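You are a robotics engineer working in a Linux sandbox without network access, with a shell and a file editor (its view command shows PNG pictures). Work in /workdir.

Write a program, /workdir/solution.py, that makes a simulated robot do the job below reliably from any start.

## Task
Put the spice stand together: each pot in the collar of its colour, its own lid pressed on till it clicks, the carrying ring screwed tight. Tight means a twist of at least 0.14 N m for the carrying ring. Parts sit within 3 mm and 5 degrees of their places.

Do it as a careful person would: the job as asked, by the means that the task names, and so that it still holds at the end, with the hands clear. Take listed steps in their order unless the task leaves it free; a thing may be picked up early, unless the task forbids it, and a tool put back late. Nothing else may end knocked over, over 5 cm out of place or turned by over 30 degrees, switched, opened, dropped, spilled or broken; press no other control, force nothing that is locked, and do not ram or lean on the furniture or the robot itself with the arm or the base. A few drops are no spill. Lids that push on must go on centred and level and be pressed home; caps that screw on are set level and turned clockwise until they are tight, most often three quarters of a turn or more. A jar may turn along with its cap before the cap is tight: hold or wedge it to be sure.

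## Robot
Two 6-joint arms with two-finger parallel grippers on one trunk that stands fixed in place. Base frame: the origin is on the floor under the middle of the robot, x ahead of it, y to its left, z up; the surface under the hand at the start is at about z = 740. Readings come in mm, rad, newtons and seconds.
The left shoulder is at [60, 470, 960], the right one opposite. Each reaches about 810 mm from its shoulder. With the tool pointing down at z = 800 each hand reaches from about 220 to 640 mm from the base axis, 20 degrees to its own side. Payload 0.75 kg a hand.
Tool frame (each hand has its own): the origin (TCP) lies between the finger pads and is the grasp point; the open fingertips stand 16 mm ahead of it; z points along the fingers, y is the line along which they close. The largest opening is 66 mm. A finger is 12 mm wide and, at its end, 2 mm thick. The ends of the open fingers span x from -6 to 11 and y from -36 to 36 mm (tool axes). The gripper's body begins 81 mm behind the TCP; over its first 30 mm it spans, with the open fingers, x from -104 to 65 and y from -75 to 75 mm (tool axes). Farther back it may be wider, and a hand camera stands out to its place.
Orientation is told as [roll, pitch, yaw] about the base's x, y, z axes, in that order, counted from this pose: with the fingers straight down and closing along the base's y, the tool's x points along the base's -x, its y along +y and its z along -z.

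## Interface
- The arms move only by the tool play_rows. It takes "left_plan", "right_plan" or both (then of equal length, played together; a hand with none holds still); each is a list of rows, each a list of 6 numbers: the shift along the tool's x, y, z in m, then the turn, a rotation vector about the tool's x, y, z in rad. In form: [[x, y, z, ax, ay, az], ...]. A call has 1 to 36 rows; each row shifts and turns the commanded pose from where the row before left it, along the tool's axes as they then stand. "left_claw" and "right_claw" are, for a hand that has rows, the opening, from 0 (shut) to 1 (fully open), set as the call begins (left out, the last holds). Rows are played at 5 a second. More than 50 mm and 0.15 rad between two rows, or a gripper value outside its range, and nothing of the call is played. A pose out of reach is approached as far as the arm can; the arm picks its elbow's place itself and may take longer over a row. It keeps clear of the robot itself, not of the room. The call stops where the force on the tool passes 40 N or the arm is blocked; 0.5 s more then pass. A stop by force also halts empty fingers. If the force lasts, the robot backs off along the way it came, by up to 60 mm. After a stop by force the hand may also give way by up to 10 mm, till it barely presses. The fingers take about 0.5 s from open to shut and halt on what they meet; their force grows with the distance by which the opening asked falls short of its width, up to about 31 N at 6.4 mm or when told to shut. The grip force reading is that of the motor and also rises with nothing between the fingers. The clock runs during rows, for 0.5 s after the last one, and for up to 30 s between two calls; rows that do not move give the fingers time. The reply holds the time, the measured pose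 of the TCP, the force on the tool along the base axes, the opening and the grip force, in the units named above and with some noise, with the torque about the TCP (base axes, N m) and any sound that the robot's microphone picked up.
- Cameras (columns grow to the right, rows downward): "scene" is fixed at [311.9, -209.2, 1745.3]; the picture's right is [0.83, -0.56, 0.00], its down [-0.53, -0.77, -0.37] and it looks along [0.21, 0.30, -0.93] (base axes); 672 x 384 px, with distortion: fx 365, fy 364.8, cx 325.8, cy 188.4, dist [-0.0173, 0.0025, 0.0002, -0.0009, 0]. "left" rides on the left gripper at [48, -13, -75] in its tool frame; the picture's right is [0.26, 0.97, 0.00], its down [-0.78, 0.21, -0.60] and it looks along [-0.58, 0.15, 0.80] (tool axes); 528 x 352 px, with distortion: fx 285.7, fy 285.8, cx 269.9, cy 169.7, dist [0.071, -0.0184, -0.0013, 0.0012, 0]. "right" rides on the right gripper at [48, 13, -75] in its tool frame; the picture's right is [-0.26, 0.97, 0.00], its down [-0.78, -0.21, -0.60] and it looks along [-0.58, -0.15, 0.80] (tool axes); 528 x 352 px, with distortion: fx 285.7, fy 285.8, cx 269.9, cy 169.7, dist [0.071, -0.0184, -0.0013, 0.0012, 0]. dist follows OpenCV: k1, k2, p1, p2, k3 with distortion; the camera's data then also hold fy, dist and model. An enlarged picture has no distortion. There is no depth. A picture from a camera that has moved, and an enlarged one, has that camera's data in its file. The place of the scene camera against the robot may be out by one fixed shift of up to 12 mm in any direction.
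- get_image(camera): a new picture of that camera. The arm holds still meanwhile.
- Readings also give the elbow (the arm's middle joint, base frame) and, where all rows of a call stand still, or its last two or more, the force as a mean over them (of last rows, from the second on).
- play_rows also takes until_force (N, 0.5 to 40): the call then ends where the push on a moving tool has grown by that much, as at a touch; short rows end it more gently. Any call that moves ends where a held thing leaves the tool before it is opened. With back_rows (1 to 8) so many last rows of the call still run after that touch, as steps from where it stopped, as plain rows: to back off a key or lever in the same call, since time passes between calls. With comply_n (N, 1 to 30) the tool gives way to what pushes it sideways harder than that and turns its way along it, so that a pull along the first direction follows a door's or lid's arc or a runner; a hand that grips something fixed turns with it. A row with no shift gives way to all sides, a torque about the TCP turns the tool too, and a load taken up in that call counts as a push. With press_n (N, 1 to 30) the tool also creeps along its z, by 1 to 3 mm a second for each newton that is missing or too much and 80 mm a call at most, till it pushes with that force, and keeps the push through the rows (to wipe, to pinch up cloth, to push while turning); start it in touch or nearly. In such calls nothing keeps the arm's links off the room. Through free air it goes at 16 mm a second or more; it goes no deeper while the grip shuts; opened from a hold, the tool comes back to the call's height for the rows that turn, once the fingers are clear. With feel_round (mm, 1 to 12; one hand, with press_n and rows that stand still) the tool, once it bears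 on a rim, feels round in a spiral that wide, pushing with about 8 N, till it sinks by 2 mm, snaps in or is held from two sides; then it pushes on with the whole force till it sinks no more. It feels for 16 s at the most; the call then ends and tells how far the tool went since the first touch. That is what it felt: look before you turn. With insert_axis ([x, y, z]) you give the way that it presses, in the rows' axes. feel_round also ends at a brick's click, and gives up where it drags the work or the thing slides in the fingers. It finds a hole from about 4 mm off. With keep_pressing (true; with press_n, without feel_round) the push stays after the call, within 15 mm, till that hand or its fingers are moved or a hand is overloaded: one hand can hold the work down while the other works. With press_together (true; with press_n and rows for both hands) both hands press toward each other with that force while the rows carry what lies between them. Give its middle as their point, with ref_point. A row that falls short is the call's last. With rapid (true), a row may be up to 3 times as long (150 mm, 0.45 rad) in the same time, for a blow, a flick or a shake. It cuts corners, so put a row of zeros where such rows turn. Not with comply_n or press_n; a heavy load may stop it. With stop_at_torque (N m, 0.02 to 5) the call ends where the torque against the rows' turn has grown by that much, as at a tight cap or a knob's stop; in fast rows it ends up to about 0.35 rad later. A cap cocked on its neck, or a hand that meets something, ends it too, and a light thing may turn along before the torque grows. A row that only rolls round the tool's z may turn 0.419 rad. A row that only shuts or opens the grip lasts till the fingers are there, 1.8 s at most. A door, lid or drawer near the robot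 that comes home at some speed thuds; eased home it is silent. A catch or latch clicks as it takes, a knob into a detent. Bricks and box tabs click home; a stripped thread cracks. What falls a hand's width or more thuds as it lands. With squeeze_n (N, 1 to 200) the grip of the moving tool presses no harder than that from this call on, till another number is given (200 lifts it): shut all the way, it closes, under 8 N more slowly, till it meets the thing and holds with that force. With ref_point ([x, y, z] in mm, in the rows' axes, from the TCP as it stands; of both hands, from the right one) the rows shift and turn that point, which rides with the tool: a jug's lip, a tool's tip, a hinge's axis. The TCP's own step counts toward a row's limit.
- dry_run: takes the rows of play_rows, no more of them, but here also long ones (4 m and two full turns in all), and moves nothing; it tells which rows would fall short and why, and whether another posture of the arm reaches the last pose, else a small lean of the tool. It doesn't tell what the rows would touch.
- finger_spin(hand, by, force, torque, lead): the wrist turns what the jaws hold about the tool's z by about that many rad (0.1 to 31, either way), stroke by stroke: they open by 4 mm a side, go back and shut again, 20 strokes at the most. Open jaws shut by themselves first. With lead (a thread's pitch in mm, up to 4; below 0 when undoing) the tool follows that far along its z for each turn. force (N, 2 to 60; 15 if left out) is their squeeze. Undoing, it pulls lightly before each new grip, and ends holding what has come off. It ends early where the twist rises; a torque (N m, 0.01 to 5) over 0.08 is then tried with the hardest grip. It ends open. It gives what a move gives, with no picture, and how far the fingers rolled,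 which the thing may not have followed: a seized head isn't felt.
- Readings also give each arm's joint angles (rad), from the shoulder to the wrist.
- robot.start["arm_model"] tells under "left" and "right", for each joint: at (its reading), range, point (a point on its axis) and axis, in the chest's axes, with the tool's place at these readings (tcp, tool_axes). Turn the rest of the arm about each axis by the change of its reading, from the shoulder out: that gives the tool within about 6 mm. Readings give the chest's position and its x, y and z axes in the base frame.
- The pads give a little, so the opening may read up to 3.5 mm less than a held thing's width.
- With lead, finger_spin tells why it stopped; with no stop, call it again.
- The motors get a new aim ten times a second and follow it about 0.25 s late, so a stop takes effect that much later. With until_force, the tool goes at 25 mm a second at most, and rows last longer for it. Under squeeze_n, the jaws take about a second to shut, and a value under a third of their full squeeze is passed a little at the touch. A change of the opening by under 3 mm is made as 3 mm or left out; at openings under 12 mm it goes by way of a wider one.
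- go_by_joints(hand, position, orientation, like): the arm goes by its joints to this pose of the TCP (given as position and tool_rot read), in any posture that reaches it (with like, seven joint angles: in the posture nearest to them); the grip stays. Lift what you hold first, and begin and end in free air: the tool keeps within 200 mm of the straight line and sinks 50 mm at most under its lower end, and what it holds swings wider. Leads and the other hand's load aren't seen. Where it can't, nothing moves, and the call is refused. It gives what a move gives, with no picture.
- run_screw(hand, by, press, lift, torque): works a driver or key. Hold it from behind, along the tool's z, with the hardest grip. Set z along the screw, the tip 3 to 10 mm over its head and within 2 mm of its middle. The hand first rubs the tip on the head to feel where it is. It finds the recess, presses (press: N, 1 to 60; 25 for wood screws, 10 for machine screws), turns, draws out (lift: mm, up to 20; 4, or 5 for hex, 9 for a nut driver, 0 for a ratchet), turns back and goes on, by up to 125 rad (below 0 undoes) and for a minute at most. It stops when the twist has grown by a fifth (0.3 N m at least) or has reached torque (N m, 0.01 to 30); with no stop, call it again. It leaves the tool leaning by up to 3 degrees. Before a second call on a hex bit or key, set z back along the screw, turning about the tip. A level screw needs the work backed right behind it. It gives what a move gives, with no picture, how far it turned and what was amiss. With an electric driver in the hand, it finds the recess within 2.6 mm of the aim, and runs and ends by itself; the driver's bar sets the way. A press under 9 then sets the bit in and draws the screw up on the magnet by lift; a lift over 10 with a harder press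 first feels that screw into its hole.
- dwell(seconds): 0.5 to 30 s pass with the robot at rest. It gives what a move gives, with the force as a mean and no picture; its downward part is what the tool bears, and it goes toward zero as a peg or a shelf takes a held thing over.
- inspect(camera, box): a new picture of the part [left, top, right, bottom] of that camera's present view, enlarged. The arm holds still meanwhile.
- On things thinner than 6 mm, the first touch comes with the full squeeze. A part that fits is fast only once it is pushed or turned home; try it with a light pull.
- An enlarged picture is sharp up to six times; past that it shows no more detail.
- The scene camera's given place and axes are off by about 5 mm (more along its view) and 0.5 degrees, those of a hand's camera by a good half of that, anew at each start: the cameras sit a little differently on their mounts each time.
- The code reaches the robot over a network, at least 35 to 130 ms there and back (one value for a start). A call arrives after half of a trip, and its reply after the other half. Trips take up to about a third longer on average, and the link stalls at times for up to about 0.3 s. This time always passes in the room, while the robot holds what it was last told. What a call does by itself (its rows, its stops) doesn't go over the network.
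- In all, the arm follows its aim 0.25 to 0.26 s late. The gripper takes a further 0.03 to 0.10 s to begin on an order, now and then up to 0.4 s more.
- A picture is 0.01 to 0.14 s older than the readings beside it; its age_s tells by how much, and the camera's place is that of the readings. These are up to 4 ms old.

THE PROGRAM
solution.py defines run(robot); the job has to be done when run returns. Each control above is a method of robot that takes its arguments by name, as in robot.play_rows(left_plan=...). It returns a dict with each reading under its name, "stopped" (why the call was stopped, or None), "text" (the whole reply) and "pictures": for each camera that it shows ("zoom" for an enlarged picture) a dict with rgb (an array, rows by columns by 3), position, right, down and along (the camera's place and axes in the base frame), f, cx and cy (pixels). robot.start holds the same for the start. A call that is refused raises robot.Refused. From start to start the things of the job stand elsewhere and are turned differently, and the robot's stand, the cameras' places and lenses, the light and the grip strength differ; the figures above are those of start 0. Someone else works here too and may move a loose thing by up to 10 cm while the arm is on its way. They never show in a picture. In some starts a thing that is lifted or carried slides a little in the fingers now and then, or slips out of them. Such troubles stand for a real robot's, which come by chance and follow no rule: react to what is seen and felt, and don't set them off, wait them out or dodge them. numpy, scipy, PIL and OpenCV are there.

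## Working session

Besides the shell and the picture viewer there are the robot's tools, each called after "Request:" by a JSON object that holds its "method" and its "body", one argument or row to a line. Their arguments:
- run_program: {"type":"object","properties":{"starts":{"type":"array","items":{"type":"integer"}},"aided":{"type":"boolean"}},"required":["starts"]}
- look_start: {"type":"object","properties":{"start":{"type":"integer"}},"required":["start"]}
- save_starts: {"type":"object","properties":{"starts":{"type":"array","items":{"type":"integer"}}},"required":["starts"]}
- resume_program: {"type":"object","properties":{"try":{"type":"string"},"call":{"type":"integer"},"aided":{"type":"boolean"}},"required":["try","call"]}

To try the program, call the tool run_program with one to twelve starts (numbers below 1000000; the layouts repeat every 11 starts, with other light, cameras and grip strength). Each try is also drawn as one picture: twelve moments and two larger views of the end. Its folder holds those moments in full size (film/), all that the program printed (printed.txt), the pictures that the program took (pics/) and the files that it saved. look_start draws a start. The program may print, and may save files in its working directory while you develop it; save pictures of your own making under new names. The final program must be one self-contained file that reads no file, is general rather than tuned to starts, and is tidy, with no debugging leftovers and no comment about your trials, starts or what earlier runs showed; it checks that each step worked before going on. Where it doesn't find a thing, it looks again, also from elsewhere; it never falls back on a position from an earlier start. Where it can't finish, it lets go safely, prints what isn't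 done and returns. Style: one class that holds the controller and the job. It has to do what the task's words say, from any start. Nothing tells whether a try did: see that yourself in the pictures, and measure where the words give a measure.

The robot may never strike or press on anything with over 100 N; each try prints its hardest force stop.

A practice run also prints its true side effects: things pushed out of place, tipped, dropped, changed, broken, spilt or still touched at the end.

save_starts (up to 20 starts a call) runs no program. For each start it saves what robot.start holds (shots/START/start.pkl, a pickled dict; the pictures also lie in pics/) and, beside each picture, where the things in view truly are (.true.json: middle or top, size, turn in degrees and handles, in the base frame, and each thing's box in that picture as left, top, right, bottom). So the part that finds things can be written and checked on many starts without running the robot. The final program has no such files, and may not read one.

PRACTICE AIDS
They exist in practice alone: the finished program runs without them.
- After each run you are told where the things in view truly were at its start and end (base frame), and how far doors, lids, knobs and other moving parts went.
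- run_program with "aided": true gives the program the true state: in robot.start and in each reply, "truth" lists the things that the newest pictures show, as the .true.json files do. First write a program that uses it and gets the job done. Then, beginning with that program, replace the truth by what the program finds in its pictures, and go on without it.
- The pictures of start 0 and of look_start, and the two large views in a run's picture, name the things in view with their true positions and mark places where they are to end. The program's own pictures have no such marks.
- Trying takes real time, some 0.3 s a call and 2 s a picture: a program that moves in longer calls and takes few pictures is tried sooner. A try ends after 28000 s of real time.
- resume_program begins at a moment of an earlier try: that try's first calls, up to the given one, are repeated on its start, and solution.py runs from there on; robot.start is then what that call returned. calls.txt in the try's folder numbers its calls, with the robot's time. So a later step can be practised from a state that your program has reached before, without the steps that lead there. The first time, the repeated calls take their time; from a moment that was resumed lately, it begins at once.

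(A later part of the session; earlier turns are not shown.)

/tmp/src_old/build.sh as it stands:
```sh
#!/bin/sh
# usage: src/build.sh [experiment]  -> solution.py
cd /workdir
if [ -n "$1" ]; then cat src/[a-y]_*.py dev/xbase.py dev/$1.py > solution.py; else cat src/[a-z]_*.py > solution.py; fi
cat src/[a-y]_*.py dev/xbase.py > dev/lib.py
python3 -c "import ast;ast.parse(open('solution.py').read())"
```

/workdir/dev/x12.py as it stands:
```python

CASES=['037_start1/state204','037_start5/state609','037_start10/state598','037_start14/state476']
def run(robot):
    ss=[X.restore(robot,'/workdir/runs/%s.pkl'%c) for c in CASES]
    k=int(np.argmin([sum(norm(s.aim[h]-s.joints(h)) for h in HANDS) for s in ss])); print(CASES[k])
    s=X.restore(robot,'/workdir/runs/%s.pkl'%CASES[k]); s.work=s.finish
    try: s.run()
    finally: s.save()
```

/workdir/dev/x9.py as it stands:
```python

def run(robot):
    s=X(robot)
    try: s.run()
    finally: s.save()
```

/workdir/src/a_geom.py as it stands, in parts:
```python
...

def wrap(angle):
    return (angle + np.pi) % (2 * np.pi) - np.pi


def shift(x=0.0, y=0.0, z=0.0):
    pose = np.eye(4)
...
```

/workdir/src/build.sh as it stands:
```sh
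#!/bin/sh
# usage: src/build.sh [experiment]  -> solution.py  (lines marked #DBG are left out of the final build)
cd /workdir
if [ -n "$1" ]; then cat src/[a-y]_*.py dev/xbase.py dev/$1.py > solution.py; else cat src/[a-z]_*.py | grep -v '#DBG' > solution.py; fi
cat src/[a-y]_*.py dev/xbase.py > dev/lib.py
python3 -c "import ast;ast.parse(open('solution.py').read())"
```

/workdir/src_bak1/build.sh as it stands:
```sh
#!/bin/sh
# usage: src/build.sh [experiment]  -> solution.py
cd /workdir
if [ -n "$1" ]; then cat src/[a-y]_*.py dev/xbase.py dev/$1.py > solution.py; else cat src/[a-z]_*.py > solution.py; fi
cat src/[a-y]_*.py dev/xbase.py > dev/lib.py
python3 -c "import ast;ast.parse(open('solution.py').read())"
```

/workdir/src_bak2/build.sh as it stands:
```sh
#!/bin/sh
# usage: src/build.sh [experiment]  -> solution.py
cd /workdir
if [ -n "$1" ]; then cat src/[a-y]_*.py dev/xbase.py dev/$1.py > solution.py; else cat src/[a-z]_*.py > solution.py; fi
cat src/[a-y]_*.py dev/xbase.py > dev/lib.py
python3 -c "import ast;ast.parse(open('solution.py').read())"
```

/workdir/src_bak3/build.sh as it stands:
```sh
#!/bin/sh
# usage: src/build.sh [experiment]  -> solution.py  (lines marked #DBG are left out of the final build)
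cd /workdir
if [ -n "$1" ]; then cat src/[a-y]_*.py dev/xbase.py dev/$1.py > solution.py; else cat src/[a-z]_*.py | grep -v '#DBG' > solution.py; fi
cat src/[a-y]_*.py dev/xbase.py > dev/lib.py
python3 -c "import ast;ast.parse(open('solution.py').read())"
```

```bash
cd /workdir && cat src/e_seat.py src/f_job.py src/z_run.py
```

```text
    # ------------------------------------------------------------ fitting the parts

    def shake_stand(self, by=2.0):
        """Allows for the stand having been nudged."""
        self.loosen(self.stand, [by, by, 0, 0, 0, by / 60])

    def enter(self, hand, pose):
        """Lowers the held part past the rim of its seat, in the turn that `pose` has; False if it won't go."""
        hold = self.held[hand]
        rim, facing = RIMS[hold.thing.kind], turn(*rotation_vector(pose))

        def above(height, aside=(0, 0)):
            seat = carry(self.stand.pose @ self.seat_of(hold.thing), ORIGIN)
            return shift(*(seat + (*aside, height))) @ facing @ inv(hold.pose)

        def look(reach):
            return self.holding(hand) and self.sight(hand, self.stand, reach) and self.check_hold(hand)

        self.shake_stand()
        if not (self.travel(hand, above(LIFT)) and look(20)):
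            return False
        for aside in ((0, 0), (0, 0), (1.3, 0), (-1.3, 0), (0, 1.3), (0, -1.3)):
            self.glide(hand, above(rim + 14), pace=15, rest=2)
            self.shake_stand(1.0)
            if not look(6):
                return False
            foot = hold.pose[:3, 3]
            self.settle(hand, above(rim + 4, aside), 0.6, 2.5, foot)
            self.note("hover", hand, above(0))  #DBG
            self.glide(hand, above(rim - 5, aside), free=False, pace=4)
            for _ in range(5):
                miss = difference(above(0, aside), self.tool(hand), foot)
                self.note("down", hand, above(0))  #DBG
                if -miss[2] < max(rim - 3, 4.5) or "snap" in self.sounds or not self.holding(hand):
                    return self.holding(hand)
                self.edge_over(hand, np.r_[np.clip(0.7 * miss[:2], -1.5, 1.5), -1])
        return False

    def set_in(self, hand):
        """Lowers the pot until it stands on its collar's floor."""
        tool = self.tool(hand)
        height = carry(inv(self.stand.pose) @ tool, self.held[hand].pose[:3, 3])[2] - COLLAR_FLOOR
        self.glide(hand, shift(z=-height - 3) @ tool, free=False, pace=5)
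        return True

    def press_on(self, hand):
        """Presses the lid down ever harder, keeping it over its pot's middle, until it clicks."""
        hold = self.held[hand]
        seat = carry(self.stand.pose @ self.seat_of(hold.thing), ORIGIN)
        for _ in range(14):
            miss = (seat - carry(self.tool(hand) @ hold.pose, ORIGIN))[:2]
            self.note("press", hand, self.stand.pose @ self.seat_of(hold.thing) @ inv(hold.pose))  #DBG
            if "snap" in self.sounds or self.borne(hand) > 32 or norm(miss) > 6:
                break
            self.press(hand, 3.5 if norm(miss) < 3 else 0, np.clip(0.7 * miss, -2, 2))
        self.anchor(hand)
        return "snap" in self.sounds

    def twist(self, hand):
        """The clockwise torque with which the wrist turns."""
        return self.reading[hand + "_moment"][2]

    def screw(self, hand):
        """Turns the ring clockwise, stroke by stroke, until it bears well over the torque that counts as tight."""
        self.stroke(hand)
        for _ in range(12):
            if not self.regrip(hand):
                return False
            if not self.stroke(hand) and self.tighten(hand):
                return True
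        return False

    def stroke(self, hand):
        """Presses lightly and turns the wrist clockwise to its end; False if the torque rose on the way."""
        self.press(hand, 10 - max(self.borne(hand), 0))
        free = self.drive(hand, [np.r_[self.aim[hand][:5], WRIST_TURN]], stop_at_torque=0.15)
        self.note("stroke", hand, self.stand.pose @ shift(z=BOSS_TOP) @ inv(self.held[hand].pose))  #DBG
        return free and self.twist(hand) < 0.15

    def tighten(self, hand):
        """Turns on in small steps as far as the wrist goes; True once the torque holds at rest."""
        self.press(hand, 10 - max(self.borne(hand), 0))
        while self.aim[hand][5] < WRIST_TURN + 0.1 and self.holding(hand):
            self.drive(hand, [self.aim[hand] + np.r_[np.zeros(5), 0.04 if self.twist(hand) > 0.1 else 0.08]], rest=2)
            self.note("tighten", hand, self.tool(hand))  #DBG
            if self.twist(hand) > TIGHT_READING:
                self.drive(hand, [np.r_[self.aim[hand][:5], self.joints(hand)[5]]])
                return True
        return False

    def regrip(self, hand):
        """Lets go of the ring, turns the wrist back and takes the ring's loop by its flat sides."""
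        hold = self.held[hand]
        seat = shift(z=BOSS_TOP + 1.5) @ turn(z=heading((inv(self.stand.pose) @ self.tool(hand) @ hold.pose)[:3, 0]))
        self.wait(hand, 3, opening=WRENCH_GRIP.opening)
        self.press(hand, -10)
        grasps = seat @ SYMMETRY["ring"] @ grasp_poses(WRENCH_GRIP)[0]
        rolls = self.solve(hand, self.stand.pose @ grasps)[:, 5]
        if not np.isfinite(rolls).all():
            return False
        choice = np.where(rolls > -WRIST_TURN, rolls, np.inf).argmin()
        self.drive(hand, [np.r_[self.aim[hand][:5], rolls[choice]]], rest=2)
        self.shake_stand()
        self.sight(hand, self.stand, 8)
        self.settle(hand, self.stand.pose @ grasps[choice], 1.2, 2)
        self.wait(hand, 4, opening=0)
        hold.pose, hold.grip = inv(self.tool(hand)) @ self.stand.pose @ seat, WRENCH_GRIP
        return self.holding(hand) and self.opening(hand) < 12

    def in_place(self, thing, high=0.0):
        """Whether a part's pose is that of its seat, or up to `high` mm above it."""
        seat = inv(self.stand.pose) @ thing.pose
        miss = seat[:3, 3] - self.seat_of(thing)[:3, 3]
        return norm(miss[:2]) < 3.5 and -3.5 < miss[2] < 3 + high and tilt_of(seat) < 5 * DEG

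    def assign_seat(self, thing, seat):
        """Counts a part as a piece of the stand from now on, or, with None, no longer."""
        thing.seat = seat
        self.stand.shape = loaded(STAND, [(other.shape, other.seat[:3, 3]) for other in self.seated() if other.kind != "ring"])
        self.ride()

    def confirm(self, hand, thing):
        """Looks whether a part sits in its place."""
        facing = turn(z=heading((inv(self.stand.pose) @ thing.pose)[:3, 0]))
        for swing in (None, 0, 30):
            if swing is not None:
                self.face(hand, carry(self.stand.pose, self.seat_of(thing)[:3, 3]), 200, swing * DEG, swing * DEG)
            self.shake_stand()
            self.suppose(thing, self.stand.pose @ self.seat_of(thing) @ facing)
            if self.sight(hand, self.stand, 10) and self.sight(hand, thing, 8):
                seat = inv(self.stand.pose) @ thing.pose
                self.note("seat %s %s %.1f" % (thing.kind, seat[:3, 3] - self.seat_of(thing)[:3, 3], tilt_of(seat) / DEG), hand, self.tool(hand))  #DBG
                if self.in_place(thing):
                    self.assign_seat(thing, shift(z=self.seat_of(thing)[2, 3] - seat[2, 3]) @ levelled(seat))
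                    return True
        thing.checked = False
        return False

    def audit(self):
        """Looks whether the fitted parts still sit in their places; a lid in its place vouches for its pot."""
        hand, fitted = nearer_hand(self.stand.pose[:3, 3]), self.seated()
        if not self.visit(hand, self.stand):
            return False
        for thing in reversed(fitted):
            if thing.kind != "pot" or not any(other.kind == "lid" and other.colour == thing.colour for other in self.seated()):
                self.assign_seat(thing, None)
                self.confirm(hand, thing)
        return len(self.seated()) == len(fitted)

    def advance(self, thing, aside=False):
        """Takes a part and fits it, or else puts it where it can be taken on from."""
        if self.in_place(thing) and (thing.fast or thing.kind == "pot"):
            hand = nearer_hand(self.stand.pose[:3, 3])
            return self.visit(hand, self.stand) and self.confirm(hand, thing)
        hand = self.take(thing)
        if hand is None:
            return False
        self.sounds = ""
        self.sort_colours()
        if aside or thing.kind != "ring" or not self.in_place(thing, 4):
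            thing.fast = False
            placing = self.lift(hand) and self.best_placing(hand, aside)
            if not placing:
                return False
            if not placing.is_seat:
                return self.put_down(hand, placing.pose)
            if not self.enter(hand, placing.pose):
                return False
        fitted = {"pot": self.set_in, "lid": self.press_on, "ring": self.screw}[thing.kind](hand)
        self.let_go(hand)
        thing.fast = fitted or "snap" in self.sounds
        return thing.fast and self.confirm(hand, thing)

    # ------------------------------------------------------------ finding things

    def charts(self, zoom, places=()):
        """Yields top views with their cameras: the scene camera's, then the hands' from one place after another."""
        for other_way in (False, True):
            self.clear_view(other_way)
            yield "scene", self.chart("scene", zoom)
        for point in [*places, *SWEEP]:
            hand = nearer_hand(point)
            self.take_turn(hand)
            if self.face(hand, np.array([*point[:2], BOARD_Z]), 330):
                yield hand, self.chart(hand, 1.9)

    def chart(self, camera, zoom):
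        """A top view of as much of the work area as a camera takes in, with spots to search round."""
        lens, pose = self.lens[camera], self.camera_now(camera)
        pitch = max(30.0, 0.06 * (pose[2, 3] - BOARD_Z))
        pixels, tile = project(lens, carry(inv(pose), grid(pitch))), lens.size / zoom
        inside = ((pixels > -15) & (pixels < lens.size + 15)).all(axis=1)
        corners = np.array(list(product(np.linspace(0, 1, int(np.ceil(zoom))), repeat=2))) * (lens.size - tile)
        views = [self.view(camera, np.r_[corner, corner + tile]) for corner in corners
                 if (np.abs(pixels[inside] - corner - tile / 2) < tile / 2).all(axis=1).any()]
        chart = chart_of(views, pose, grid(pitch))
        chart.spots, chart.pitch = grid(pitch)[inside], pitch
        return chart

    def find_stand(self):
        for camera, chart in self.charts(1.9):
            guesses = attitudes(ATTITUDES["stand"], heading(self.stand.pose[:3, 0]))
            fit = strongest(scan(chart, self.stand.shape, guesses, chart.spots, 2), chart.told)
            if fit and fit.score > 0.35:
                self.suppose(self.stand, chart.told @ fit.seen)
                if self.sight(camera, self.stand, 15):
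                    return True
        return False

    def candidates(self, chart, shape, on_stand):
        """What may be a loose part of this shape, on top of the stand or beside it; each with its weight."""
        off_middle = norm((chart.spots - self.stand.pose[:3, 3])[:, :2], axis=1)
        if on_stand:
            spots, tilts = chart.spots[off_middle < 91 + chart.pitch] + 20 * UP, ATTITUDES[shape.name] + PROPPED[shape.name]
        else:
            spots, tilts = chart.spots[off_middle > 91 - chart.pitch / 2], ATTITUDES[shape.name]
        found = []
        for fit in scan(chart, shape, attitudes(tilts), spots, 18, 15 if on_stand else 1.5):
            pose = chart.told @ fit.seen
            middle = carry(pose, shape.middle)
            if (fit.score > 0.35 and fit.evidence > 30 and middle[0] < self.back_line
                    and (on_stand or norm((middle - self.stand.pose[:3, 3])[:2]) > 100)):
                weight = fit.evidence * min(fit.score / 0.5, 1) * (0.75 if on_stand else 1)
                found.append(SimpleNamespace(shape=shape, pose=pose, middle=middle, weight=weight))
        return found

    def unchecked(self):
        return [thing for thing in self.loose() if not thing.checked]

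    def follow_up(self, candidates, least):
        """Gives the likeliest candidates to the unchecked parts and looks at them from near by; True if all are there."""
        sought = self.unchecked()
        for thing in sought:
            thing.found, thing.tints[:] = False, 0
        weights = np.array([candidate.weight * 0.4 ** self.misses(candidate.shape, candidate.middle) for candidate in candidates])
        for candidate in [candidates[k] for k in np.argsort(-weights) if weights[k] > least]:
            takers = [thing for thing in sought if thing.shape is candidate.shape and not thing.found]
            rivals = [thing for thing in self.standing_about() if thing.seat is None or thing.shape is candidate.shape
                      or thing.kind == "lid" and candidate.shape is POT]
            if takers and all(norm((candidate.middle - carry(rival.pose, rival.pivot))[:2]) > 36 for rival in rivals):
                self.suppose(takers[0], candidate.pose)
                takers[0].found = True
        for thing in sorted(sought, key=lambda thing: thing.pose[1, 3]):
            thing.found = thing.found and self.visit(nearer_hand(thing.pose[:3, 3]), thing)
        return not self.unchecked()

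    def still_there(self, chart, thing):
        fits = search(chart, thing.shape, [inv(chart.told) @ thing.pose], 12, 0, doubt=(30, 30, 3, 0.03, 0.03, 0.03))
        return max(fit.score for fit in fits) > LEAST_SCORE + 0.05

    def survey(self):
        """Finds the loose parts that are not, or no longer, where they were last checked; True if it finds them all."""
        lost, candidates = [thing.pose[:3, 3] for thing in self.unchecked() if thing.colour], []
        for index, (_, chart) in enumerate(self.charts(3.8, lost[:2])):
            chart.known = known_edges(chart, self.stand.shape, inv(chart.told) @ self.stand.pose)
            for thing in self.loose() if index == 0 else ():
                thing.checked = thing.checked and self.still_there(chart, thing)
            for on_stand in (False, True):
                for shape in (POT, LID, RING):
                    if any(thing.shape is shape for thing in self.unchecked()):
                        candidates += self.candidates(chart, shape, on_stand)
                if self.follow_up(candidates, PLAIN_EVIDENCE):
                    return True
        return any(self.follow_up(candidates, 0) for _ in range(6))

    def rummage(self, thing):
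        """Looks from near by all over the stand for a part that the top views have not shown."""
        for site in [ORIGIN, *circle(56, 0, 8)]:
            self.suppose(thing, self.stand.pose @ shift(*(site + 28 * UP)))
            thing.found = self.visit(nearer_hand(self.stand.pose[:3, 3]), thing, 1 if site.any() else 3)
            if thing.found:
                break
        return thing.found

    def take_stock(self):
        """Looks afresh where the stand and all loose parts are."""
        self.clear_view()
        if self.locate("scene", self.stand) or self.find_stand():
            self.survey()
        self.sort_colours()

    def sort_colours(self):
        self.collar_colours = colours_of(self.stand.tints, COLOURS)
        white = self.stand.tints[self.collar_colours.index("white")]
        for kind in ("pot", "lid"):
            things = [thing for thing in self.loose() if thing.kind == kind]
            used = [thing.colour for thing in self.seated() if thing.kind == kind]
            if things:
                colours = colours_of(np.vstack([thing.tints for thing in things]), [c for c in COLOURS if c not in used], white)
                for thing, colour in zip(things, colours):
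                    thing.colour = colour

    # ------------------------------------------------------------ moving the stand

    def blockers(self, goal):
        """The loose parts that the stand would touch on its way to a point."""
        way = np.linspace(self.stand.pose[:2, 3], goal[:2], 12)
        return [thing for thing in self.loose() if thing.found and not self.on_stand(thing)
                and cdist(carry(thing.pose, thing.shape.hull)[:, :2], way).min() < 98]

    def far_off(self):
        return min(norm((self.stand.pose[:3, 3] - SHOULDER[hand])[:2]) for hand in HANDS) > WORKING_REACH + 5

    def draw_near(self):
        """Takes one step toward having the stand where a hand can work on it from straight above."""
        here = self.stand.pose[:3, 3]
        hand = nearer_hand(here)
        bearings = heading(here - SHOULDER[hand]) + np.linspace(-0.2, 0.2, 41)
        goals = [np.r_[SHOULDER[hand][:2] + WORKING_REACH * np.array([np.cos(a), np.sin(a)]), here[2]] for a in bearings]
        goal = min(goals, key=lambda goal: norm(goal - here) + 300 * len(self.blockers(goal))
                   + 30 * max(abs(goal[0] - self.home[0, 3] + 20) - 45, 0))
        if self.blockers(goal):
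            return self.advance(self.blockers(goal)[0], aside=True)
        if self.grip(self.stand, [hand]) is None:
            return False
        way, start = goal - self.stand.pose[:3, 3], self.tool(hand)
        self.glide(hand, shift(*way[:2] / np.ceil(norm(way) / 40)) @ start, free=False, pace=12)
        self.stand.pose = shift(*difference(self.tool(hand), start)[:2]) @ self.stand.pose
        self.ride()
        self.let_go(hand, STUD_GRIP.opening)
        return self.locate(hand, self.stand)

    def put_back(self):
        """Pushes the stand toward where it stood, by its rim and with both open fingers."""
        hand = nearer_hand(self.stand.pose[:3, 3])
        if not self.visit(hand, self.stand):
            return False
        way = (self.home - self.stand.pose)[:3, 3] * (1, 1, 0)
        facing = turn(z=heading(way)) @ turn(y=-22 * DEG) @ FINGERS_DOWN @ shift(*-FINGERTIP)
        start, end = (shift(*(at - gap * unit(way) + 4 * UP)) @ facing
                      for at, gap in ((self.stand.pose[:3, 3], 105), (self.home[:3, 3], 98)))
        if self.blockers(self.home[:3, 3]) or not np.isfinite(self.strain(hand, np.array([start, end]))).all():
            return False
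        if not self.travel(hand, shift(z=40) @ start):
            return False
        self.settle(hand, start, 3, 1.5)
        for stroke in np.linspace(start, end, int(norm(way) / 25) + 2)[1:]:
            self.glide(hand, stroke, pace=8)
        self.stand.pose = shift(*(way - 10 * unit(way))) @ self.stand.pose
        self.ride()
        self.glide(hand, shift(*(10 * UP - 20 * unit(way))) @ end, rest=0)
        self.glide(hand, shift(*(70 * UP - 25 * unit(way))) @ end)
        return self.visit(hand, self.stand)

    # ------------------------------------------------------------ the job

    def on_stand(self, thing):
        return norm((carry(thing.pose, thing.pivot) - self.stand.pose[:3, 3])[:2]) < 100

    def next_part(self):
        """Pots come first, then their lids, then the ring; among like parts, one that is in the others' way."""
        ready = [thing for thing in self.loose() if thing.failures < MOST_FAILURES
                 and (thing.kind != "lid" or self.pot_under(thing))]
        return min(ready, default=None, key=lambda thing: (list(RIMS).index(thing.kind), not thing.found,
                                                           not self.on_stand(thing), thing.failures))

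    def assemble(self):
        """Works on one part after another, and takes stock anew whenever a step has gone wrong."""
        in_doubt = True
        for _ in range(80):
            self.step_done()  #DBG
            if in_doubt:
                self.take_stock()
            thing = self.next_part()
            if thing is None:
                return
            if self.far_off() and self.stand.failures < MOST_FAILURES:
                thing, done = self.stand, self.draw_near()
            else:
                done = (thing.found or self.rummage(thing)) and self.advance(thing)
            in_doubt = not done
            if in_doubt:
                thing.failures += 1
                self.unload()
                if thing.failures == 2 and self.seated():
                    self.audit()

    def strayed(self):
        return norm((self.stand.pose - self.home)[:2, 3])

    def work(self):
        for hand in HANDS:
            self.anchor(hand)
        if self.find_stand():
            self.back_line = self.stand.pose[0, 3] + 178
            self.calibrate("left")
            self.calibrate("right")
            self.home = self.stand.pose.copy()
            self.finish()

    def finish(self):
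        for _ in range(3):
            self.assemble()
            for _ in range(3):
                if self.strayed() > 35 and not self.put_back():
                    self.take_stock()
            if self.audit():
                break

    def run(self):
        try:
            self.work()
        except self.robot.Refused as refusal:
            print("The robot refused a move:", refusal)
            self.unload()
        for hand in HANDS:
            self.park(hand)
        undone = [" ".join(filter(None, (thing.colour, thing.kind))) for thing in self.loose()]
        print("Not in place: " + ", ".join(undone) if undone else "The spice stand is put together.")


def run(robot):
    SpiceStandJob(robot).run()
```

```bash
cd /workdir && src/build.sh && wc -l solution.py && grep -n -E 'DBG|trace|note\(|surprise|step_done|open\(|pickle|truth|print\(' solution.py; awk 'length>130{print FILENAME": "FNR": "length}' solution.py; python3 - <<'E'
import ast,re
src=open('/workdir/solution.py').read()
t=ast.parse(src)
names=[]
for n in ast.walk(t):
    if isinstance(n,(ast.FunctionDef,ast.ClassDef)): names.append(n.name)
for n in t.body:
    if isinstance(n,ast.Assign):
        for x in ast.walk(n.targets[0]):
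            if isinstance(x,ast.Name): names.append(x.id)
    if isinstance(n,(ast.Import,ast.ImportFrom)):
        names+= [a.asname or a.name for a in n.names]
for n in names:
    if len(re.findall(r'\b'+re.escape(n)+r'\b',src))<2: print('unused',n)
# unused params / locals
for f in ast.walk(t):
    if isinstance(f,ast.FunctionDef):
        loads={x.id for x in ast.walk(f) if isinstance(x,ast.Name) and isinstance(x.ctx,ast.Load)}
        stores={x.id for x in ast.walk(f) if isinstance(x,ast.Name) and isinstance(x.ctx,ast.Store)}|{a.arg for a in f.args.args}
        u=stores-loads-{'_','self'}
        if u: print(f.name,u)
E
cp solution.py final_v1.py
```

```text
1778 solution.py
51:    sine, cosine = norm(axis), (np.trace(m) - 1) / 2
1769:            print("The robot refused a move:", refusal)
1774:        print("Not in place: " + ", ".join(undone) if undone else "The spice stand is put together.")
unused wrap
unused __init__
```

```bash
cd /workdir && python3 - <<'E'
import sys; sys.path.insert(0,'dev')
s=open('src/a_geom.py').read()
old='''def wrap(angle):
    return (angle + np.pi) % (2 * np.pi) - np.pi


'''
assert old in s
open('src/a_geom.py','w').write(s.replace(old,''))
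E
grep -n "wrap" dev/xbase.py dev/x9.py dev/x11.py dev/x12.py src/*.py; src/build.sh && cp solution.py final_v1.py && python3 -c "import solution; print('ok')"
```

```text
src/c_ctrl.py:345:        path = np.unwrap([self.joints(hand)] + [q for q in path if np.isfinite(q).all()], axis=0)[1:]
ok
```

Request:
{"method": "run_program", "body": {
  "starts": [200,201,202,203,204,205,206,207,208,209,210]
}}

```text
start 200: the program ran to its end; ended at 804 s after 514 calls; force stops 0; side effects: none; picture: runs/045_start200/film.png
truly, at the start (base frame, mm): round spice stand middle [536.0, 113.0, 766.0], turned -85.0 degrees; red spice pot middle [669.0, -50.0, 769.0], turned 105.0 degrees; green spice pot middle [680.0, 264.0, 769.0], turned -43.0 degrees; blue spice pot middle [521.0, -309.0, 765.0], turned -126.0 degrees; white spice pot middle [652.0, 350.0, 769.0], turned -19.0 degrees; red pot lid middle [476.0, 395.0, 764.0], turned 15.0 degrees; green pot lid middle [489.0, -207.0, 764.0], turned -31.0 degrees; blue pot lid middle [423.0, -31.0, 764.0], turned -163.0 degrees; white pot lid middle [423.0, -126.0, 764.0], turned -163.0 degrees; carrying ring middle [588.0, -266.0, 759.0], turned -100.0 degrees; grey felt board middle [559.0, 88.0, 750.0], turned -90.0 degrees
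truly, at the end (base frame, mm): round spice stand middle [527.0, 123.0, 766.0], turned -87.0 degrees; red spice pot middle [563.0, 165.0, 777.0], turned -149.0 degrees; green spice pot middle [568.0, 85.0, 777.0], turned -42.0 degrees; blue spice pot middle [489.0, 81.0, 777.0], turned 27.0 degrees; white spice pot middle [485.0, 159.0, 777.0], turned 89.0 degrees; red pot lid middle [563.0, 165.0, 805.0], turned -104.0 degrees; green pot lid middle [568.0, 85.0, 805.0], turned 106.0 degrees; blue pot lid middle [489.0, 81.0, 805.0], turned 80.0 degrees; white pot lid middle [485.0, 159.0, 805.0], turned 140.0 degrees; carrying ring middle [527.0, 123.0, 821.0], turned -42.0 degrees
The spice stand is put together.

start 201: the program ran to its end; ended at 1180 s after 778 calls; force stops 0; side effects: none; picture: runs/045_start201/film.png
truly, at the start (base frame, mm): round spice stand middle [560.0, 33.0, 766.0], turned 90.0 degrees; red spice pot middle [700.0, 202.0, 769.0], turned 76.0 degrees; green spice pot middle [588.0, 238.0, 769.0], turned -129.0 degrees; blue spice pot middle [579.0, -222.0, 769.0], turned 73.0 degrees; white spice pot middle [614.0, 360.0, 769.0], turned 84.0 degrees; red pot lid middle [464.0, 277.0, 764.0], turned 173.0 degrees; green pot lid middle [412.0, -184.0, 764.0], turned 40.0 degrees; blue pot lid middle [485.0, 376.0, 764.0], turned -140.0 degrees; white pot lid middle [488.0, -106.0, 764.0], turned -152.0 degrees; carrying ring middle [681.0, -224.0, 757.0], turned -140.0 degrees; grey felt board middle [559.0, 48.0, 750.0], turned -92.0 degrees
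truly, at the end (base frame, mm): round spice stand middle [552.0, 44.0, 766.0], turned 93.0 degrees; red spice pot middle [515.0, 1.0, 777.0], turned 159.0 degrees; green spice pot middle [510.0, 82.0, 777.0], turned -34.0 degrees; blue spice pot middle [590.0, 86.0, 777.0], turned -79.0 degrees; white spice pot middle [593.0, 6.0, 777.0], turned -3.0 degrees; red pot lid middle [515.0, 1.0, 805.0], turned 62.0 degrees; green pot lid middle [510.0, 82.0, 805.0], turned 73.0 degrees; blue pot lid middle [590.0, 86.0, 805.0], turned 88.0 degrees; white pot lid middle [593.0, 6.0, 805.0], turned 118.0 degrees; carrying ring middle [552.0, 44.0, 821.0], turned 108.0 degrees
The spice stand is put together.

start 202: the program ran to its end; ended at 1095 s after 664 calls; force stops 25, the hardest at 40 N; side effects: none; picture: runs/045_start202/film.png
truly, at the start (base frame, mm): round spice stand middle [560.0, 25.0, 766.0], turned -90.0 degrees; red spice pot middle [588.0, 205.0, 769.0], turned 55.0 degrees; green spice pot middle [690.0, 214.0, 769.0], turned -137.0 degrees; blue spice pot middle [530.0, -207.0, 769.0], turned 93.0 degrees; white spice pot middle [600.0, 297.0, 769.0], turned 139.0 degrees; red pot lid middle [430.0, 181.0, 764.0], turned 148.0 degrees; green pot lid middle [487.0, -288.0, 764.0], turned -24.0 degrees; blue pot lid middle [437.0, 281.0, 764.0], turned 49.0 degrees; white pot lid middle [439.0, -178.0, 764.0], turned 57.0 degrees; carrying ring middle [615.0, -292.0, 759.0], turned 155.0 degrees; grey felt board middle [560.0, 25.0, 750.0], turned -90.0 degrees
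truly, at the end (base frame, mm): round spice stand middle [554.0, 32.0, 766.0], turned -94.0 degrees; red spice pot middle [596.0, 69.0, 777.0], turned 99.0 degrees; green spice pot middle [590.0, -10.0, 777.0], turned -127.0 degrees; blue spice pot middle [511.0, -4.0, 777.0], turned -166.0 degrees; white spice pot middle [517.0, 74.0, 777.0], turned 109.0 degrees; red pot lid middle [596.0, 69.0, 805.0], turned 54.0 degrees; green pot lid middle [590.0, -10.0, 805.0], turned -119.0 degrees; blue pot lid middle [511.0, -4.0, 805.0], turned -43.0 degrees; white pot lid middle [517.0, 74.0, 805.0], turned 27.0 degrees; carrying ring middle [554.0, 32.0, 821.0], turned 147.0 degrees
The spice stand is put together.

start 203: the program ran to its end; ended at 878 s after 556 calls; force stops 0; side effects: none; picture: runs/045_start203/film.png
truly, at the start (base frame, mm): round spice stand middle [543.0, 13.0, 766.0], turned -88.0 degrees; red spice pot middle [672.0, 68.0, 769.0], turned -94.0 degrees; green spice pot middle [635.0, -131.0, 769.0], turned 99.0 degrees; blue spice pot middle [624.0, -349.0, 769.0], turned 89.0 degrees; white spice pot middle [531.0, 352.0, 769.0], turned -127.0 degrees; red pot lid middle [456.0, 245.0, 764.0], turned -171.0 degrees; green pot lid middle [460.0, -276.0, 764.0], turned 166.0 degrees; blue pot lid middle [417.0, 161.0, 764.0], turned 112.0 degrees; white pot lid middle [404.0, -150.0, 764.0], turned -130.0 degrees; carrying ring middle [525.0, -151.0, 759.0], turned -72.0 degrees; grey felt board middle [543.0, 13.0, 750.0], turned -88.0 degrees
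truly, at the end (base frame, mm): round spice stand middle [536.0, 22.0, 766.0], turned -87.0 degrees; red spice pot middle [573.0, 64.0, 777.0], turned -169.0 degrees; green spice pot middle [578.0, -16.0, 777.0], turned 132.0 degrees; blue spice pot middle [499.0, -19.0, 777.0], turned 77.0 degrees; white spice pot middle [495.0, 60.0, 777.0], turned -153.0 degrees; red pot lid middle [573.0, 64.0, 805.0], turned -77.0 degrees; green pot lid middle [578.0, -16.0, 805.0], turned 62.0 degrees; blue pot lid middle [499.0, -19.0, 805.0], turned 145.0 degrees; white pot lid middle [495.0, 60.0, 805.0], turned 8.0 degrees; carrying ring middle [536.0, 22.0, 821.0], turned 122.0 degrees
The spice stand is put together.

start 204: the program ran to its end; ended at 827 s after 536 calls; force stops 0; side effects: none; picture: runs/045_start204/film.png
truly, at the start (base frame, mm): round spice stand middle [560.0, 75.0, 766.0], turned -90.0 degrees; red spice pot middle [593.0, -100.0, 769.0], turned -114.0 degrees; green spice pot middle [587.0, 212.0, 769.0], turned -78.0 degrees; blue spice pot middle [672.0, -214.0, 769.0], turned 43.0 degrees; white spice pot middle [554.0, 415.0, 769.0], turned 39.0 degrees; red pot lid middle [419.0, 317.0, 764.0], turned -173.0 degrees; green pot lid middle [512.0, -322.0, 760.0], turned 68.0 degrees; blue pot lid middle [459.0, 389.0, 764.0], turned 157.0 degrees; white pot lid middle [482.0, -150.0, 764.0], turned 47.0 degrees; carrying ring middle [617.0, -312.0, 754.0], turned 67.0 degrees; grey felt board middle [560.0, 75.0, 750.0], turned -90.0 degrees
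truly, at the end (base frame, mm): round spice stand middle [553.0, 81.0, 766.0], turned -89.0 degrees; red spice pot middle [592.0, 122.0, 777.0], turned -78.0 degrees; green spice pot middle [594.0, 42.0, 777.0], turned -137.0 degrees; blue spice pot middle [515.0, 41.0, 777.0], turned 74.0 degrees; white spice pot middle [513.0, 119.0, 777.0], turned 11.0 degrees; red pot lid middle [592.0, 122.0, 805.0], turned 83.0 degrees; green pot lid middle [594.0, 42.0, 805.0], turned -143.0 degrees; blue pot lid middle [515.0, 41.0, 805.0], turned 39.0 degrees; white pot lid middle [513.0, 119.0, 805.0], turned 93.0 degrees; carrying ring middle [553.0, 81.0, 821.0], turned 136.0 degrees
The spice stand is put together.

start 205: the program ran to its end; ended at 882 s after 563 calls; force stops 0; side effects: none; picture: runs/045_start205/film.png
truly, at the start (base frame, mm): round spice stand middle [551.0, 22.0, 766.0], turned -91.0 degrees; red spice pot middle [601.0, -176.0, 769.0], turned 82.0 degrees; green spice pot middle [608.0, 216.0, 769.0], turned -100.0 degrees; blue spice pot middle [571.0, -373.0, 765.0], turned 21.0 degrees; white spice pot middle [541.0, 306.0, 769.0], turned 115.0 degrees; red pot lid middle [428.0, 195.0, 764.0], turned -10.0 degrees; green pot lid middle [446.0, -107.0, 764.0], turned 173.0 degrees; blue pot lid middle [459.0, 301.0, 764.0], turned 46.0 degrees; white pot lid middle [476.0, -367.0, 761.0], turned -168.0 degrees; carrying ring middle [587.0, -278.0, 759.0], turned -155.0 degrees; grey felt board middle [551.0, 22.0, 750.0], turned -91.0 degrees
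truly, at the end (base frame, mm): round spice stand middle [548.0, 29.0, 766.0], turned -89.0 degrees; red spice pot middle [587.0, 70.0, 777.0], turned -89.0 degrees; green spice pot middle [588.0, -9.0, 777.0], turned -114.0 degrees; blue spice pot middle [509.0, -10.0, 777.0], turned -159.0 degrees; white spice pot middle [508.0, 68.0, 777.0], turned 100.0 degrees; red pot lid middle [587.0, 70.0, 805.0], turned -130.0 degrees; green pot lid middle [588.0, -9.0, 805.0], turned 128.0 degrees; blue pot lid middle [509.0, -10.0, 805.0], turned -73.0 degrees; white pot lid middle [508.0, 68.0, 805.0], turned 2.0 degrees; carrying ring middle [548.0, 29.0, 821.0], turned -14.0 degrees
The spice stand is put together.

start 206: the program ran to its end; ended at 1010 s after 651 calls; force stops 0; side effects: none; picture: runs/045_start206/film.png
truly, at the start (base frame, mm): round spice stand middle [537.0, 50.0, 766.0], turned -92.0 degrees; red spice pot middle [638.0, -129.0, 769.0], turned 137.0 degrees; green spice pot middle [596.0, 208.0, 769.0], turned -92.0 degrees; blue spice pot middle [636.0, -282.0, 769.0], turned -171.0 degrees; white spice pot middle [543.0, 285.0, 769.0], turned 3.0 degrees; red pot lid middle [401.0, 232.0, 764.0], turned -145.0 degrees; green pot lid middle [438.0, -229.0, 764.0], turned -142.0 degrees; blue pot lid middle [478.0, 256.0, 764.0], turned -92.0 degrees; white pot lid middle [407.0, -84.0, 764.0], turned -51.0 degrees; carrying ring middle [628.0, -209.0, 759.0], turned 133.0 degrees; grey felt board middle [537.0, 50.0, 750.0], turned -92.0 degrees
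truly, at the end (base frame, mm): round spice stand middle [531.0, 59.0, 766.0], turned -95.0 degrees; red spice pot middle [575.0, 96.0, 777.0], turned 152.0 degrees; green spice pot middle [567.0, 16.0, 777.0], turned -140.0 degrees; blue spice pot middle [489.0, 23.0, 777.0], turned 142.0 degrees; white spice pot middle [496.0, 102.0, 777.0], turned -16.0 degrees; red pot lid middle [575.0, 96.0, 805.0], turned 91.0 degrees; green pot lid middle [567.0, 16.0, 805.0], turned 154.0 degrees; blue pot lid middle [489.0, 23.0, 805.0], turned 169.0 degrees; white pot lid middle [496.0, 102.0, 805.0], turned 49.0 degrees; carrying ring middle [531.0, 59.0, 821.0], turned 115.0 degrees
The spice stand is put together.

start 207: the program ran to its end; ended at 890 s after 541 calls; force stops 0; side effects: none; picture: runs/045_start207/film.png
truly, at the start (base frame, mm): round spice stand middle [552.0, 100.0, 766.0], turned -6.0 degrees; red spice pot middle [611.0, -48.0, 769.0], turned -88.0 degrees; green spice pot middle [621.0, 274.0, 769.0], turned 101.0 degrees; blue spice pot middle [606.0, -285.0, 765.0], turned 93.0 degrees; white spice pot middle [568.0, 357.0, 769.0], turned -122.0 degrees; red pot lid middle [476.0, 421.0, 764.0], turned -176.0 degrees; green pot lid middle [423.0, -179.0, 764.0], turned 112.0 degrees; blue pot lid middle [443.0, 241.0, 764.0], turned 85.0 degrees; white pot lid middle [414.0, -38.0, 764.0], turned 7.0 degrees; carrying ring middle [522.0, -134.0, 759.0], turned -8.0 degrees; grey felt board middle [551.0, 110.0, 750.0], turned -88.0 degrees
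truly, at the end (base frame, mm): round spice stand middle [543.0, 108.0, 766.0], turned -5.0 degrees; red spice pot middle [507.0, 151.0, 777.0], turned 29.0 degrees; green spice pot middle [586.0, 145.0, 777.0], turned -173.0 degrees; blue spice pot middle [579.0, 66.0, 777.0], turned -170.0 degrees; white spice pot middle [501.0, 72.0, 777.0], turned -124.0 degrees; red pot lid middle [507.0, 151.0, 805.0], turned 150.0 degrees; green pot lid middle [586.0, 145.0, 805.0], turned 17.0 degrees; blue pot lid middle [579.0, 66.0, 805.0], turned -70.0 degrees; white pot lid middle [501.0, 72.0, 805.0], turned -117.0 degrees; carrying ring middle [543.0, 108.0, 821.0], turned 145.0 degrees
The spice stand is put together.

start 208: the program ran to its end; ended at 759 s after 487 calls; force stops 0; side effects: none; picture: runs/045_start208/film.png
truly, at the start (base frame, mm): round spice stand middle [539.0, 115.0, 766.0], turned -94.0 degrees; red spice pot middle [685.0, 129.0, 769.0], turned -101.0 degrees; green spice pot middle [639.0, 295.0, 769.0], turned 63.0 degrees; blue spice pot middle [594.0, -108.0, 769.0], turned -92.0 degrees; white spice pot middle [540.0, 461.0, 769.0], turned 80.0 degrees; red pot lid middle [422.0, 401.0, 764.0], turned 105.0 degrees; green pot lid middle [486.0, -50.0, 764.0], turned -23.0 degrees; blue pot lid middle [472.0, 294.0, 764.0], turned -25.0 degrees; white pot lid middle [443.0, -219.0, 764.0], turned -134.0 degrees; carrying ring middle [654.0, -149.0, 759.0], turned -24.0 degrees; grey felt board middle [549.0, 139.0, 750.0], turned -92.0 degrees
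truly, at the end (base frame, mm): round spice stand middle [531.0, 125.0, 766.0], turned -96.0 degrees; red spice pot middle [575.0, 160.0, 777.0], turned -79.0 degrees; green spice pot middle [566.0, 81.0, 777.0], turned 29.0 degrees; blue spice pot middle [488.0, 90.0, 777.0], turned -41.0 degrees; white spice pot middle [496.0, 168.0, 777.0], turned 45.0 degrees; red pot lid middle [575.0, 160.0, 805.0], turned -157.0 degrees; green pot lid middle [566.0, 81.0, 805.0], turned 15.0 degrees; blue pot lid middle [488.0, 90.0, 805.0], turned 44.0 degrees; white pot lid middle [496.0, 168.0, 805.0], turned -81.0 degrees; carrying ring middle [531.0, 125.0, 821.0], turned -6.0 degrees
The spice stand is put together.

start 209: the program ran to its end; ended at 938 s after 592 calls; force stops 0; side effects: none; picture: runs/045_start209/film.png
truly, at the start (base frame, mm): round spice stand middle [537.0, 129.0, 766.0], turned 82.0 degrees; red spice pot middle [673.0, -81.0, 769.0], turned 55.0 degrees; green spice pot middle [585.0, 277.0, 769.0], turned -53.0 degrees; blue spice pot middle [527.0, -230.0, 769.0], turned -85.0 degrees; white spice pot middle [616.0, 409.0, 769.0], turned 21.0 degrees; red pot lid middle [508.0, 349.0, 764.0], turned -17.0 degrees; green pot lid middle [434.0, -146.0, 764.0], turned -129.0 degrees; blue pot lid middle [490.0, 455.0, 764.0], turned -87.0 degrees; white pot lid middle [409.0, -58.0, 764.0], turned 72.0 degrees; carrying ring middle [642.0, -197.0, 759.0], turned -158.0 degrees; grey felt board middle [549.0, 137.0, 750.0], turned -90.0 degrees
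truly, at the end (base frame, mm): round spice stand middle [514.0, 146.0, 766.0], turned 81.0 degrees; red spice pot middle [469.0, 113.0, 777.0], turned 62.0 degrees; green spice pot middle [481.0, 192.0, 777.0], turned -155.0 degrees; blue spice pot middle [560.0, 179.0, 777.0], turned 107.0 degrees; white spice pot middle [546.0, 101.0, 777.0], turned -143.0 degrees; red pot lid middle [469.0, 113.0, 805.0], turned 33.0 degrees; green pot lid middle [481.0, 192.0, 805.0], turned -69.0 degrees; blue pot lid middle [560.0, 179.0, 805.0], turned 115.0 degrees; white pot lid middle [546.0, 101.0, 805.0], turned 173.0 degrees; carrying ring middle [514.0, 146.0, 821.0], turned 70.0 degrees
The spice stand is put together.

start 210: the program ran to its end; ended at 875 s after 560 calls; force stops 0; side effects: none; picture: runs/045_start210/film.png
truly, at the start (base frame, mm): round spice stand middle [546.0, 77.0, 766.0], turned -90.0 degrees; red spice pot middle [648.0, -55.0, 769.0], turned -179.0 degrees; green spice pot middle [601.0, 237.0, 769.0], turned -90.0 degrees; blue spice pot middle [661.0, -232.0, 769.0], turned 118.0 degrees; white spice pot middle [638.0, 343.0, 769.0], turned 145.0 degrees; red pot lid middle [476.0, 397.0, 764.0], turned -120.0 degrees; green pot lid middle [426.0, -110.0, 764.0], turned 110.0 degrees; blue pot lid middle [410.0, 262.0, 764.0], turned 42.0 degrees; white pot lid middle [440.0, -188.0, 764.0], turned -39.0 degrees; carrying ring middle [530.0, -298.0, 758.0], turned 22.0 degrees; grey felt board middle [546.0, 77.0, 750.0], turned -90.0 degrees
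truly, at the end (base frame, mm): round spice stand middle [538.0, 84.0, 766.0], turned -86.0 degrees; red spice pot middle [575.0, 127.0, 777.0], turned -78.0 degrees; green spice pot middle [580.0, 48.0, 777.0], turned -133.0 degrees; blue spice pot middle [500.0, 43.0, 777.0], turned 136.0 degrees; white spice pot middle [495.0, 121.0, 777.0], turned -105.0 degrees; red pot lid middle [575.0, 127.0, 805.0], turned -41.0 degrees; green pot lid middle [580.0, 48.0, 805.0], turned -155.0 degrees; blue pot lid middle [500.0, 43.0, 805.0], turned -59.0 degrees; white pot lid middle [495.0, 121.0, 805.0], turned 9.0 degrees; carrying ring middle [538.0, 84.0, 821.0], turned 124.0 degrees
The spice stand is put together.
```

```bash
cd /workdir && ls runs/045_start202 | head; head -c 1500 runs/045_start202/calls.txt; echo; grep -n -i "stop" runs/045_start202/calls.txt | cut -c1-260 | head -60; cat dev/ev.sh
```

```text
calls.txt
film
film.png
pics
printed.txt
solution.py
1 0.8 s go_by_joints
2 1.6 s go_by_joints
3 4.4 s play_rows
4 7.6 s play_rows
5 7.7 s inspect
6 7.8 s inspect
7 7.8 s inspect
8 7.9 s inspect
9 11.8 s inspect
10 15.7 s play_rows
11 15.8 s inspect
12 16.2 s inspect
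13 18.7 s play_rows
14 18.8 s inspect
15 20.5 s play_rows
16 20.6 s inspect
17 24.3 s play_rows
18 28.3 s play_rows
19 28.4 s inspect
20 28.9 s inspect
21 31.5 s play_rows
22 31.6 s inspect
23 33.5 s play_rows
24 33.6 s inspect
25 37.6 s play_rows
26 37.7 s inspect
27 38.7 s inspect
28 38.8 s inspect
29 38.9 s inspect
30 39.0 s inspect
31 39.1 s inspect
32 39.2 s inspect
33 39.3 s inspect
34 39.3 s inspect
35 39.4 s inspect
36 39.5 s inspect
37 39.6 s inspect
38 39.7 s inspect
39 39.8 s inspect
40 39.9 s inspect
41 71.7 s play_rows
42 71.8 s inspect
43 84.1 s play_rows
44 84.1 s inspect
45 87.1 s play_rows
46 87.1 s inspect
47 90.0 s play_rows
48 90.1 s inspect
49 93.8 s play_rows
50 96.6 s play_rows
51 96.7 s inspect
52 99.6 s play_rows
53 99.6 s inspect
54 102.2 s play_rows
55 102.2 s inspect
56 106.0 s play_rows
57 106.1 s inspect
58 109.2 s play_rows
59 109.3 s inspect
60 112.7 s play_rows
61 112.8 s inspect
62 115.1 s play_rows
63 118.2 s play_rows
64 118.3 s inspect
65 120.3 s play_rows
66 121.8 s play_rows
67 123.6 s play_rows
68 125.6 s play_rows
69 125.7 s inspect
70 127.7 s play_rows
71 129.3 s play_rows
72 129.4 s inspect
73 131.2 s play_rows
74 132.8 s play_rows
75 134.3 s play_rows
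76 135.7 s play_rows
77 136.9 s play_rows
78 137.0 s inspect
79 138.9 s
#!/bin/sh
# short event list of a run
grep -h "^ADV\|^DROP\|^SURVEY\|^NO GRIP\|^RUMM\|^AUDIT\|!!\|^gripped" /workdir/runs/$1/detail.txt | grep -v "\['stops so far\|heard: snap\|torque grew" | sed 's/ miss .*call/ call/; s/the commanded pose is now.*//; s/play_rows//' | cut -c1-150
```

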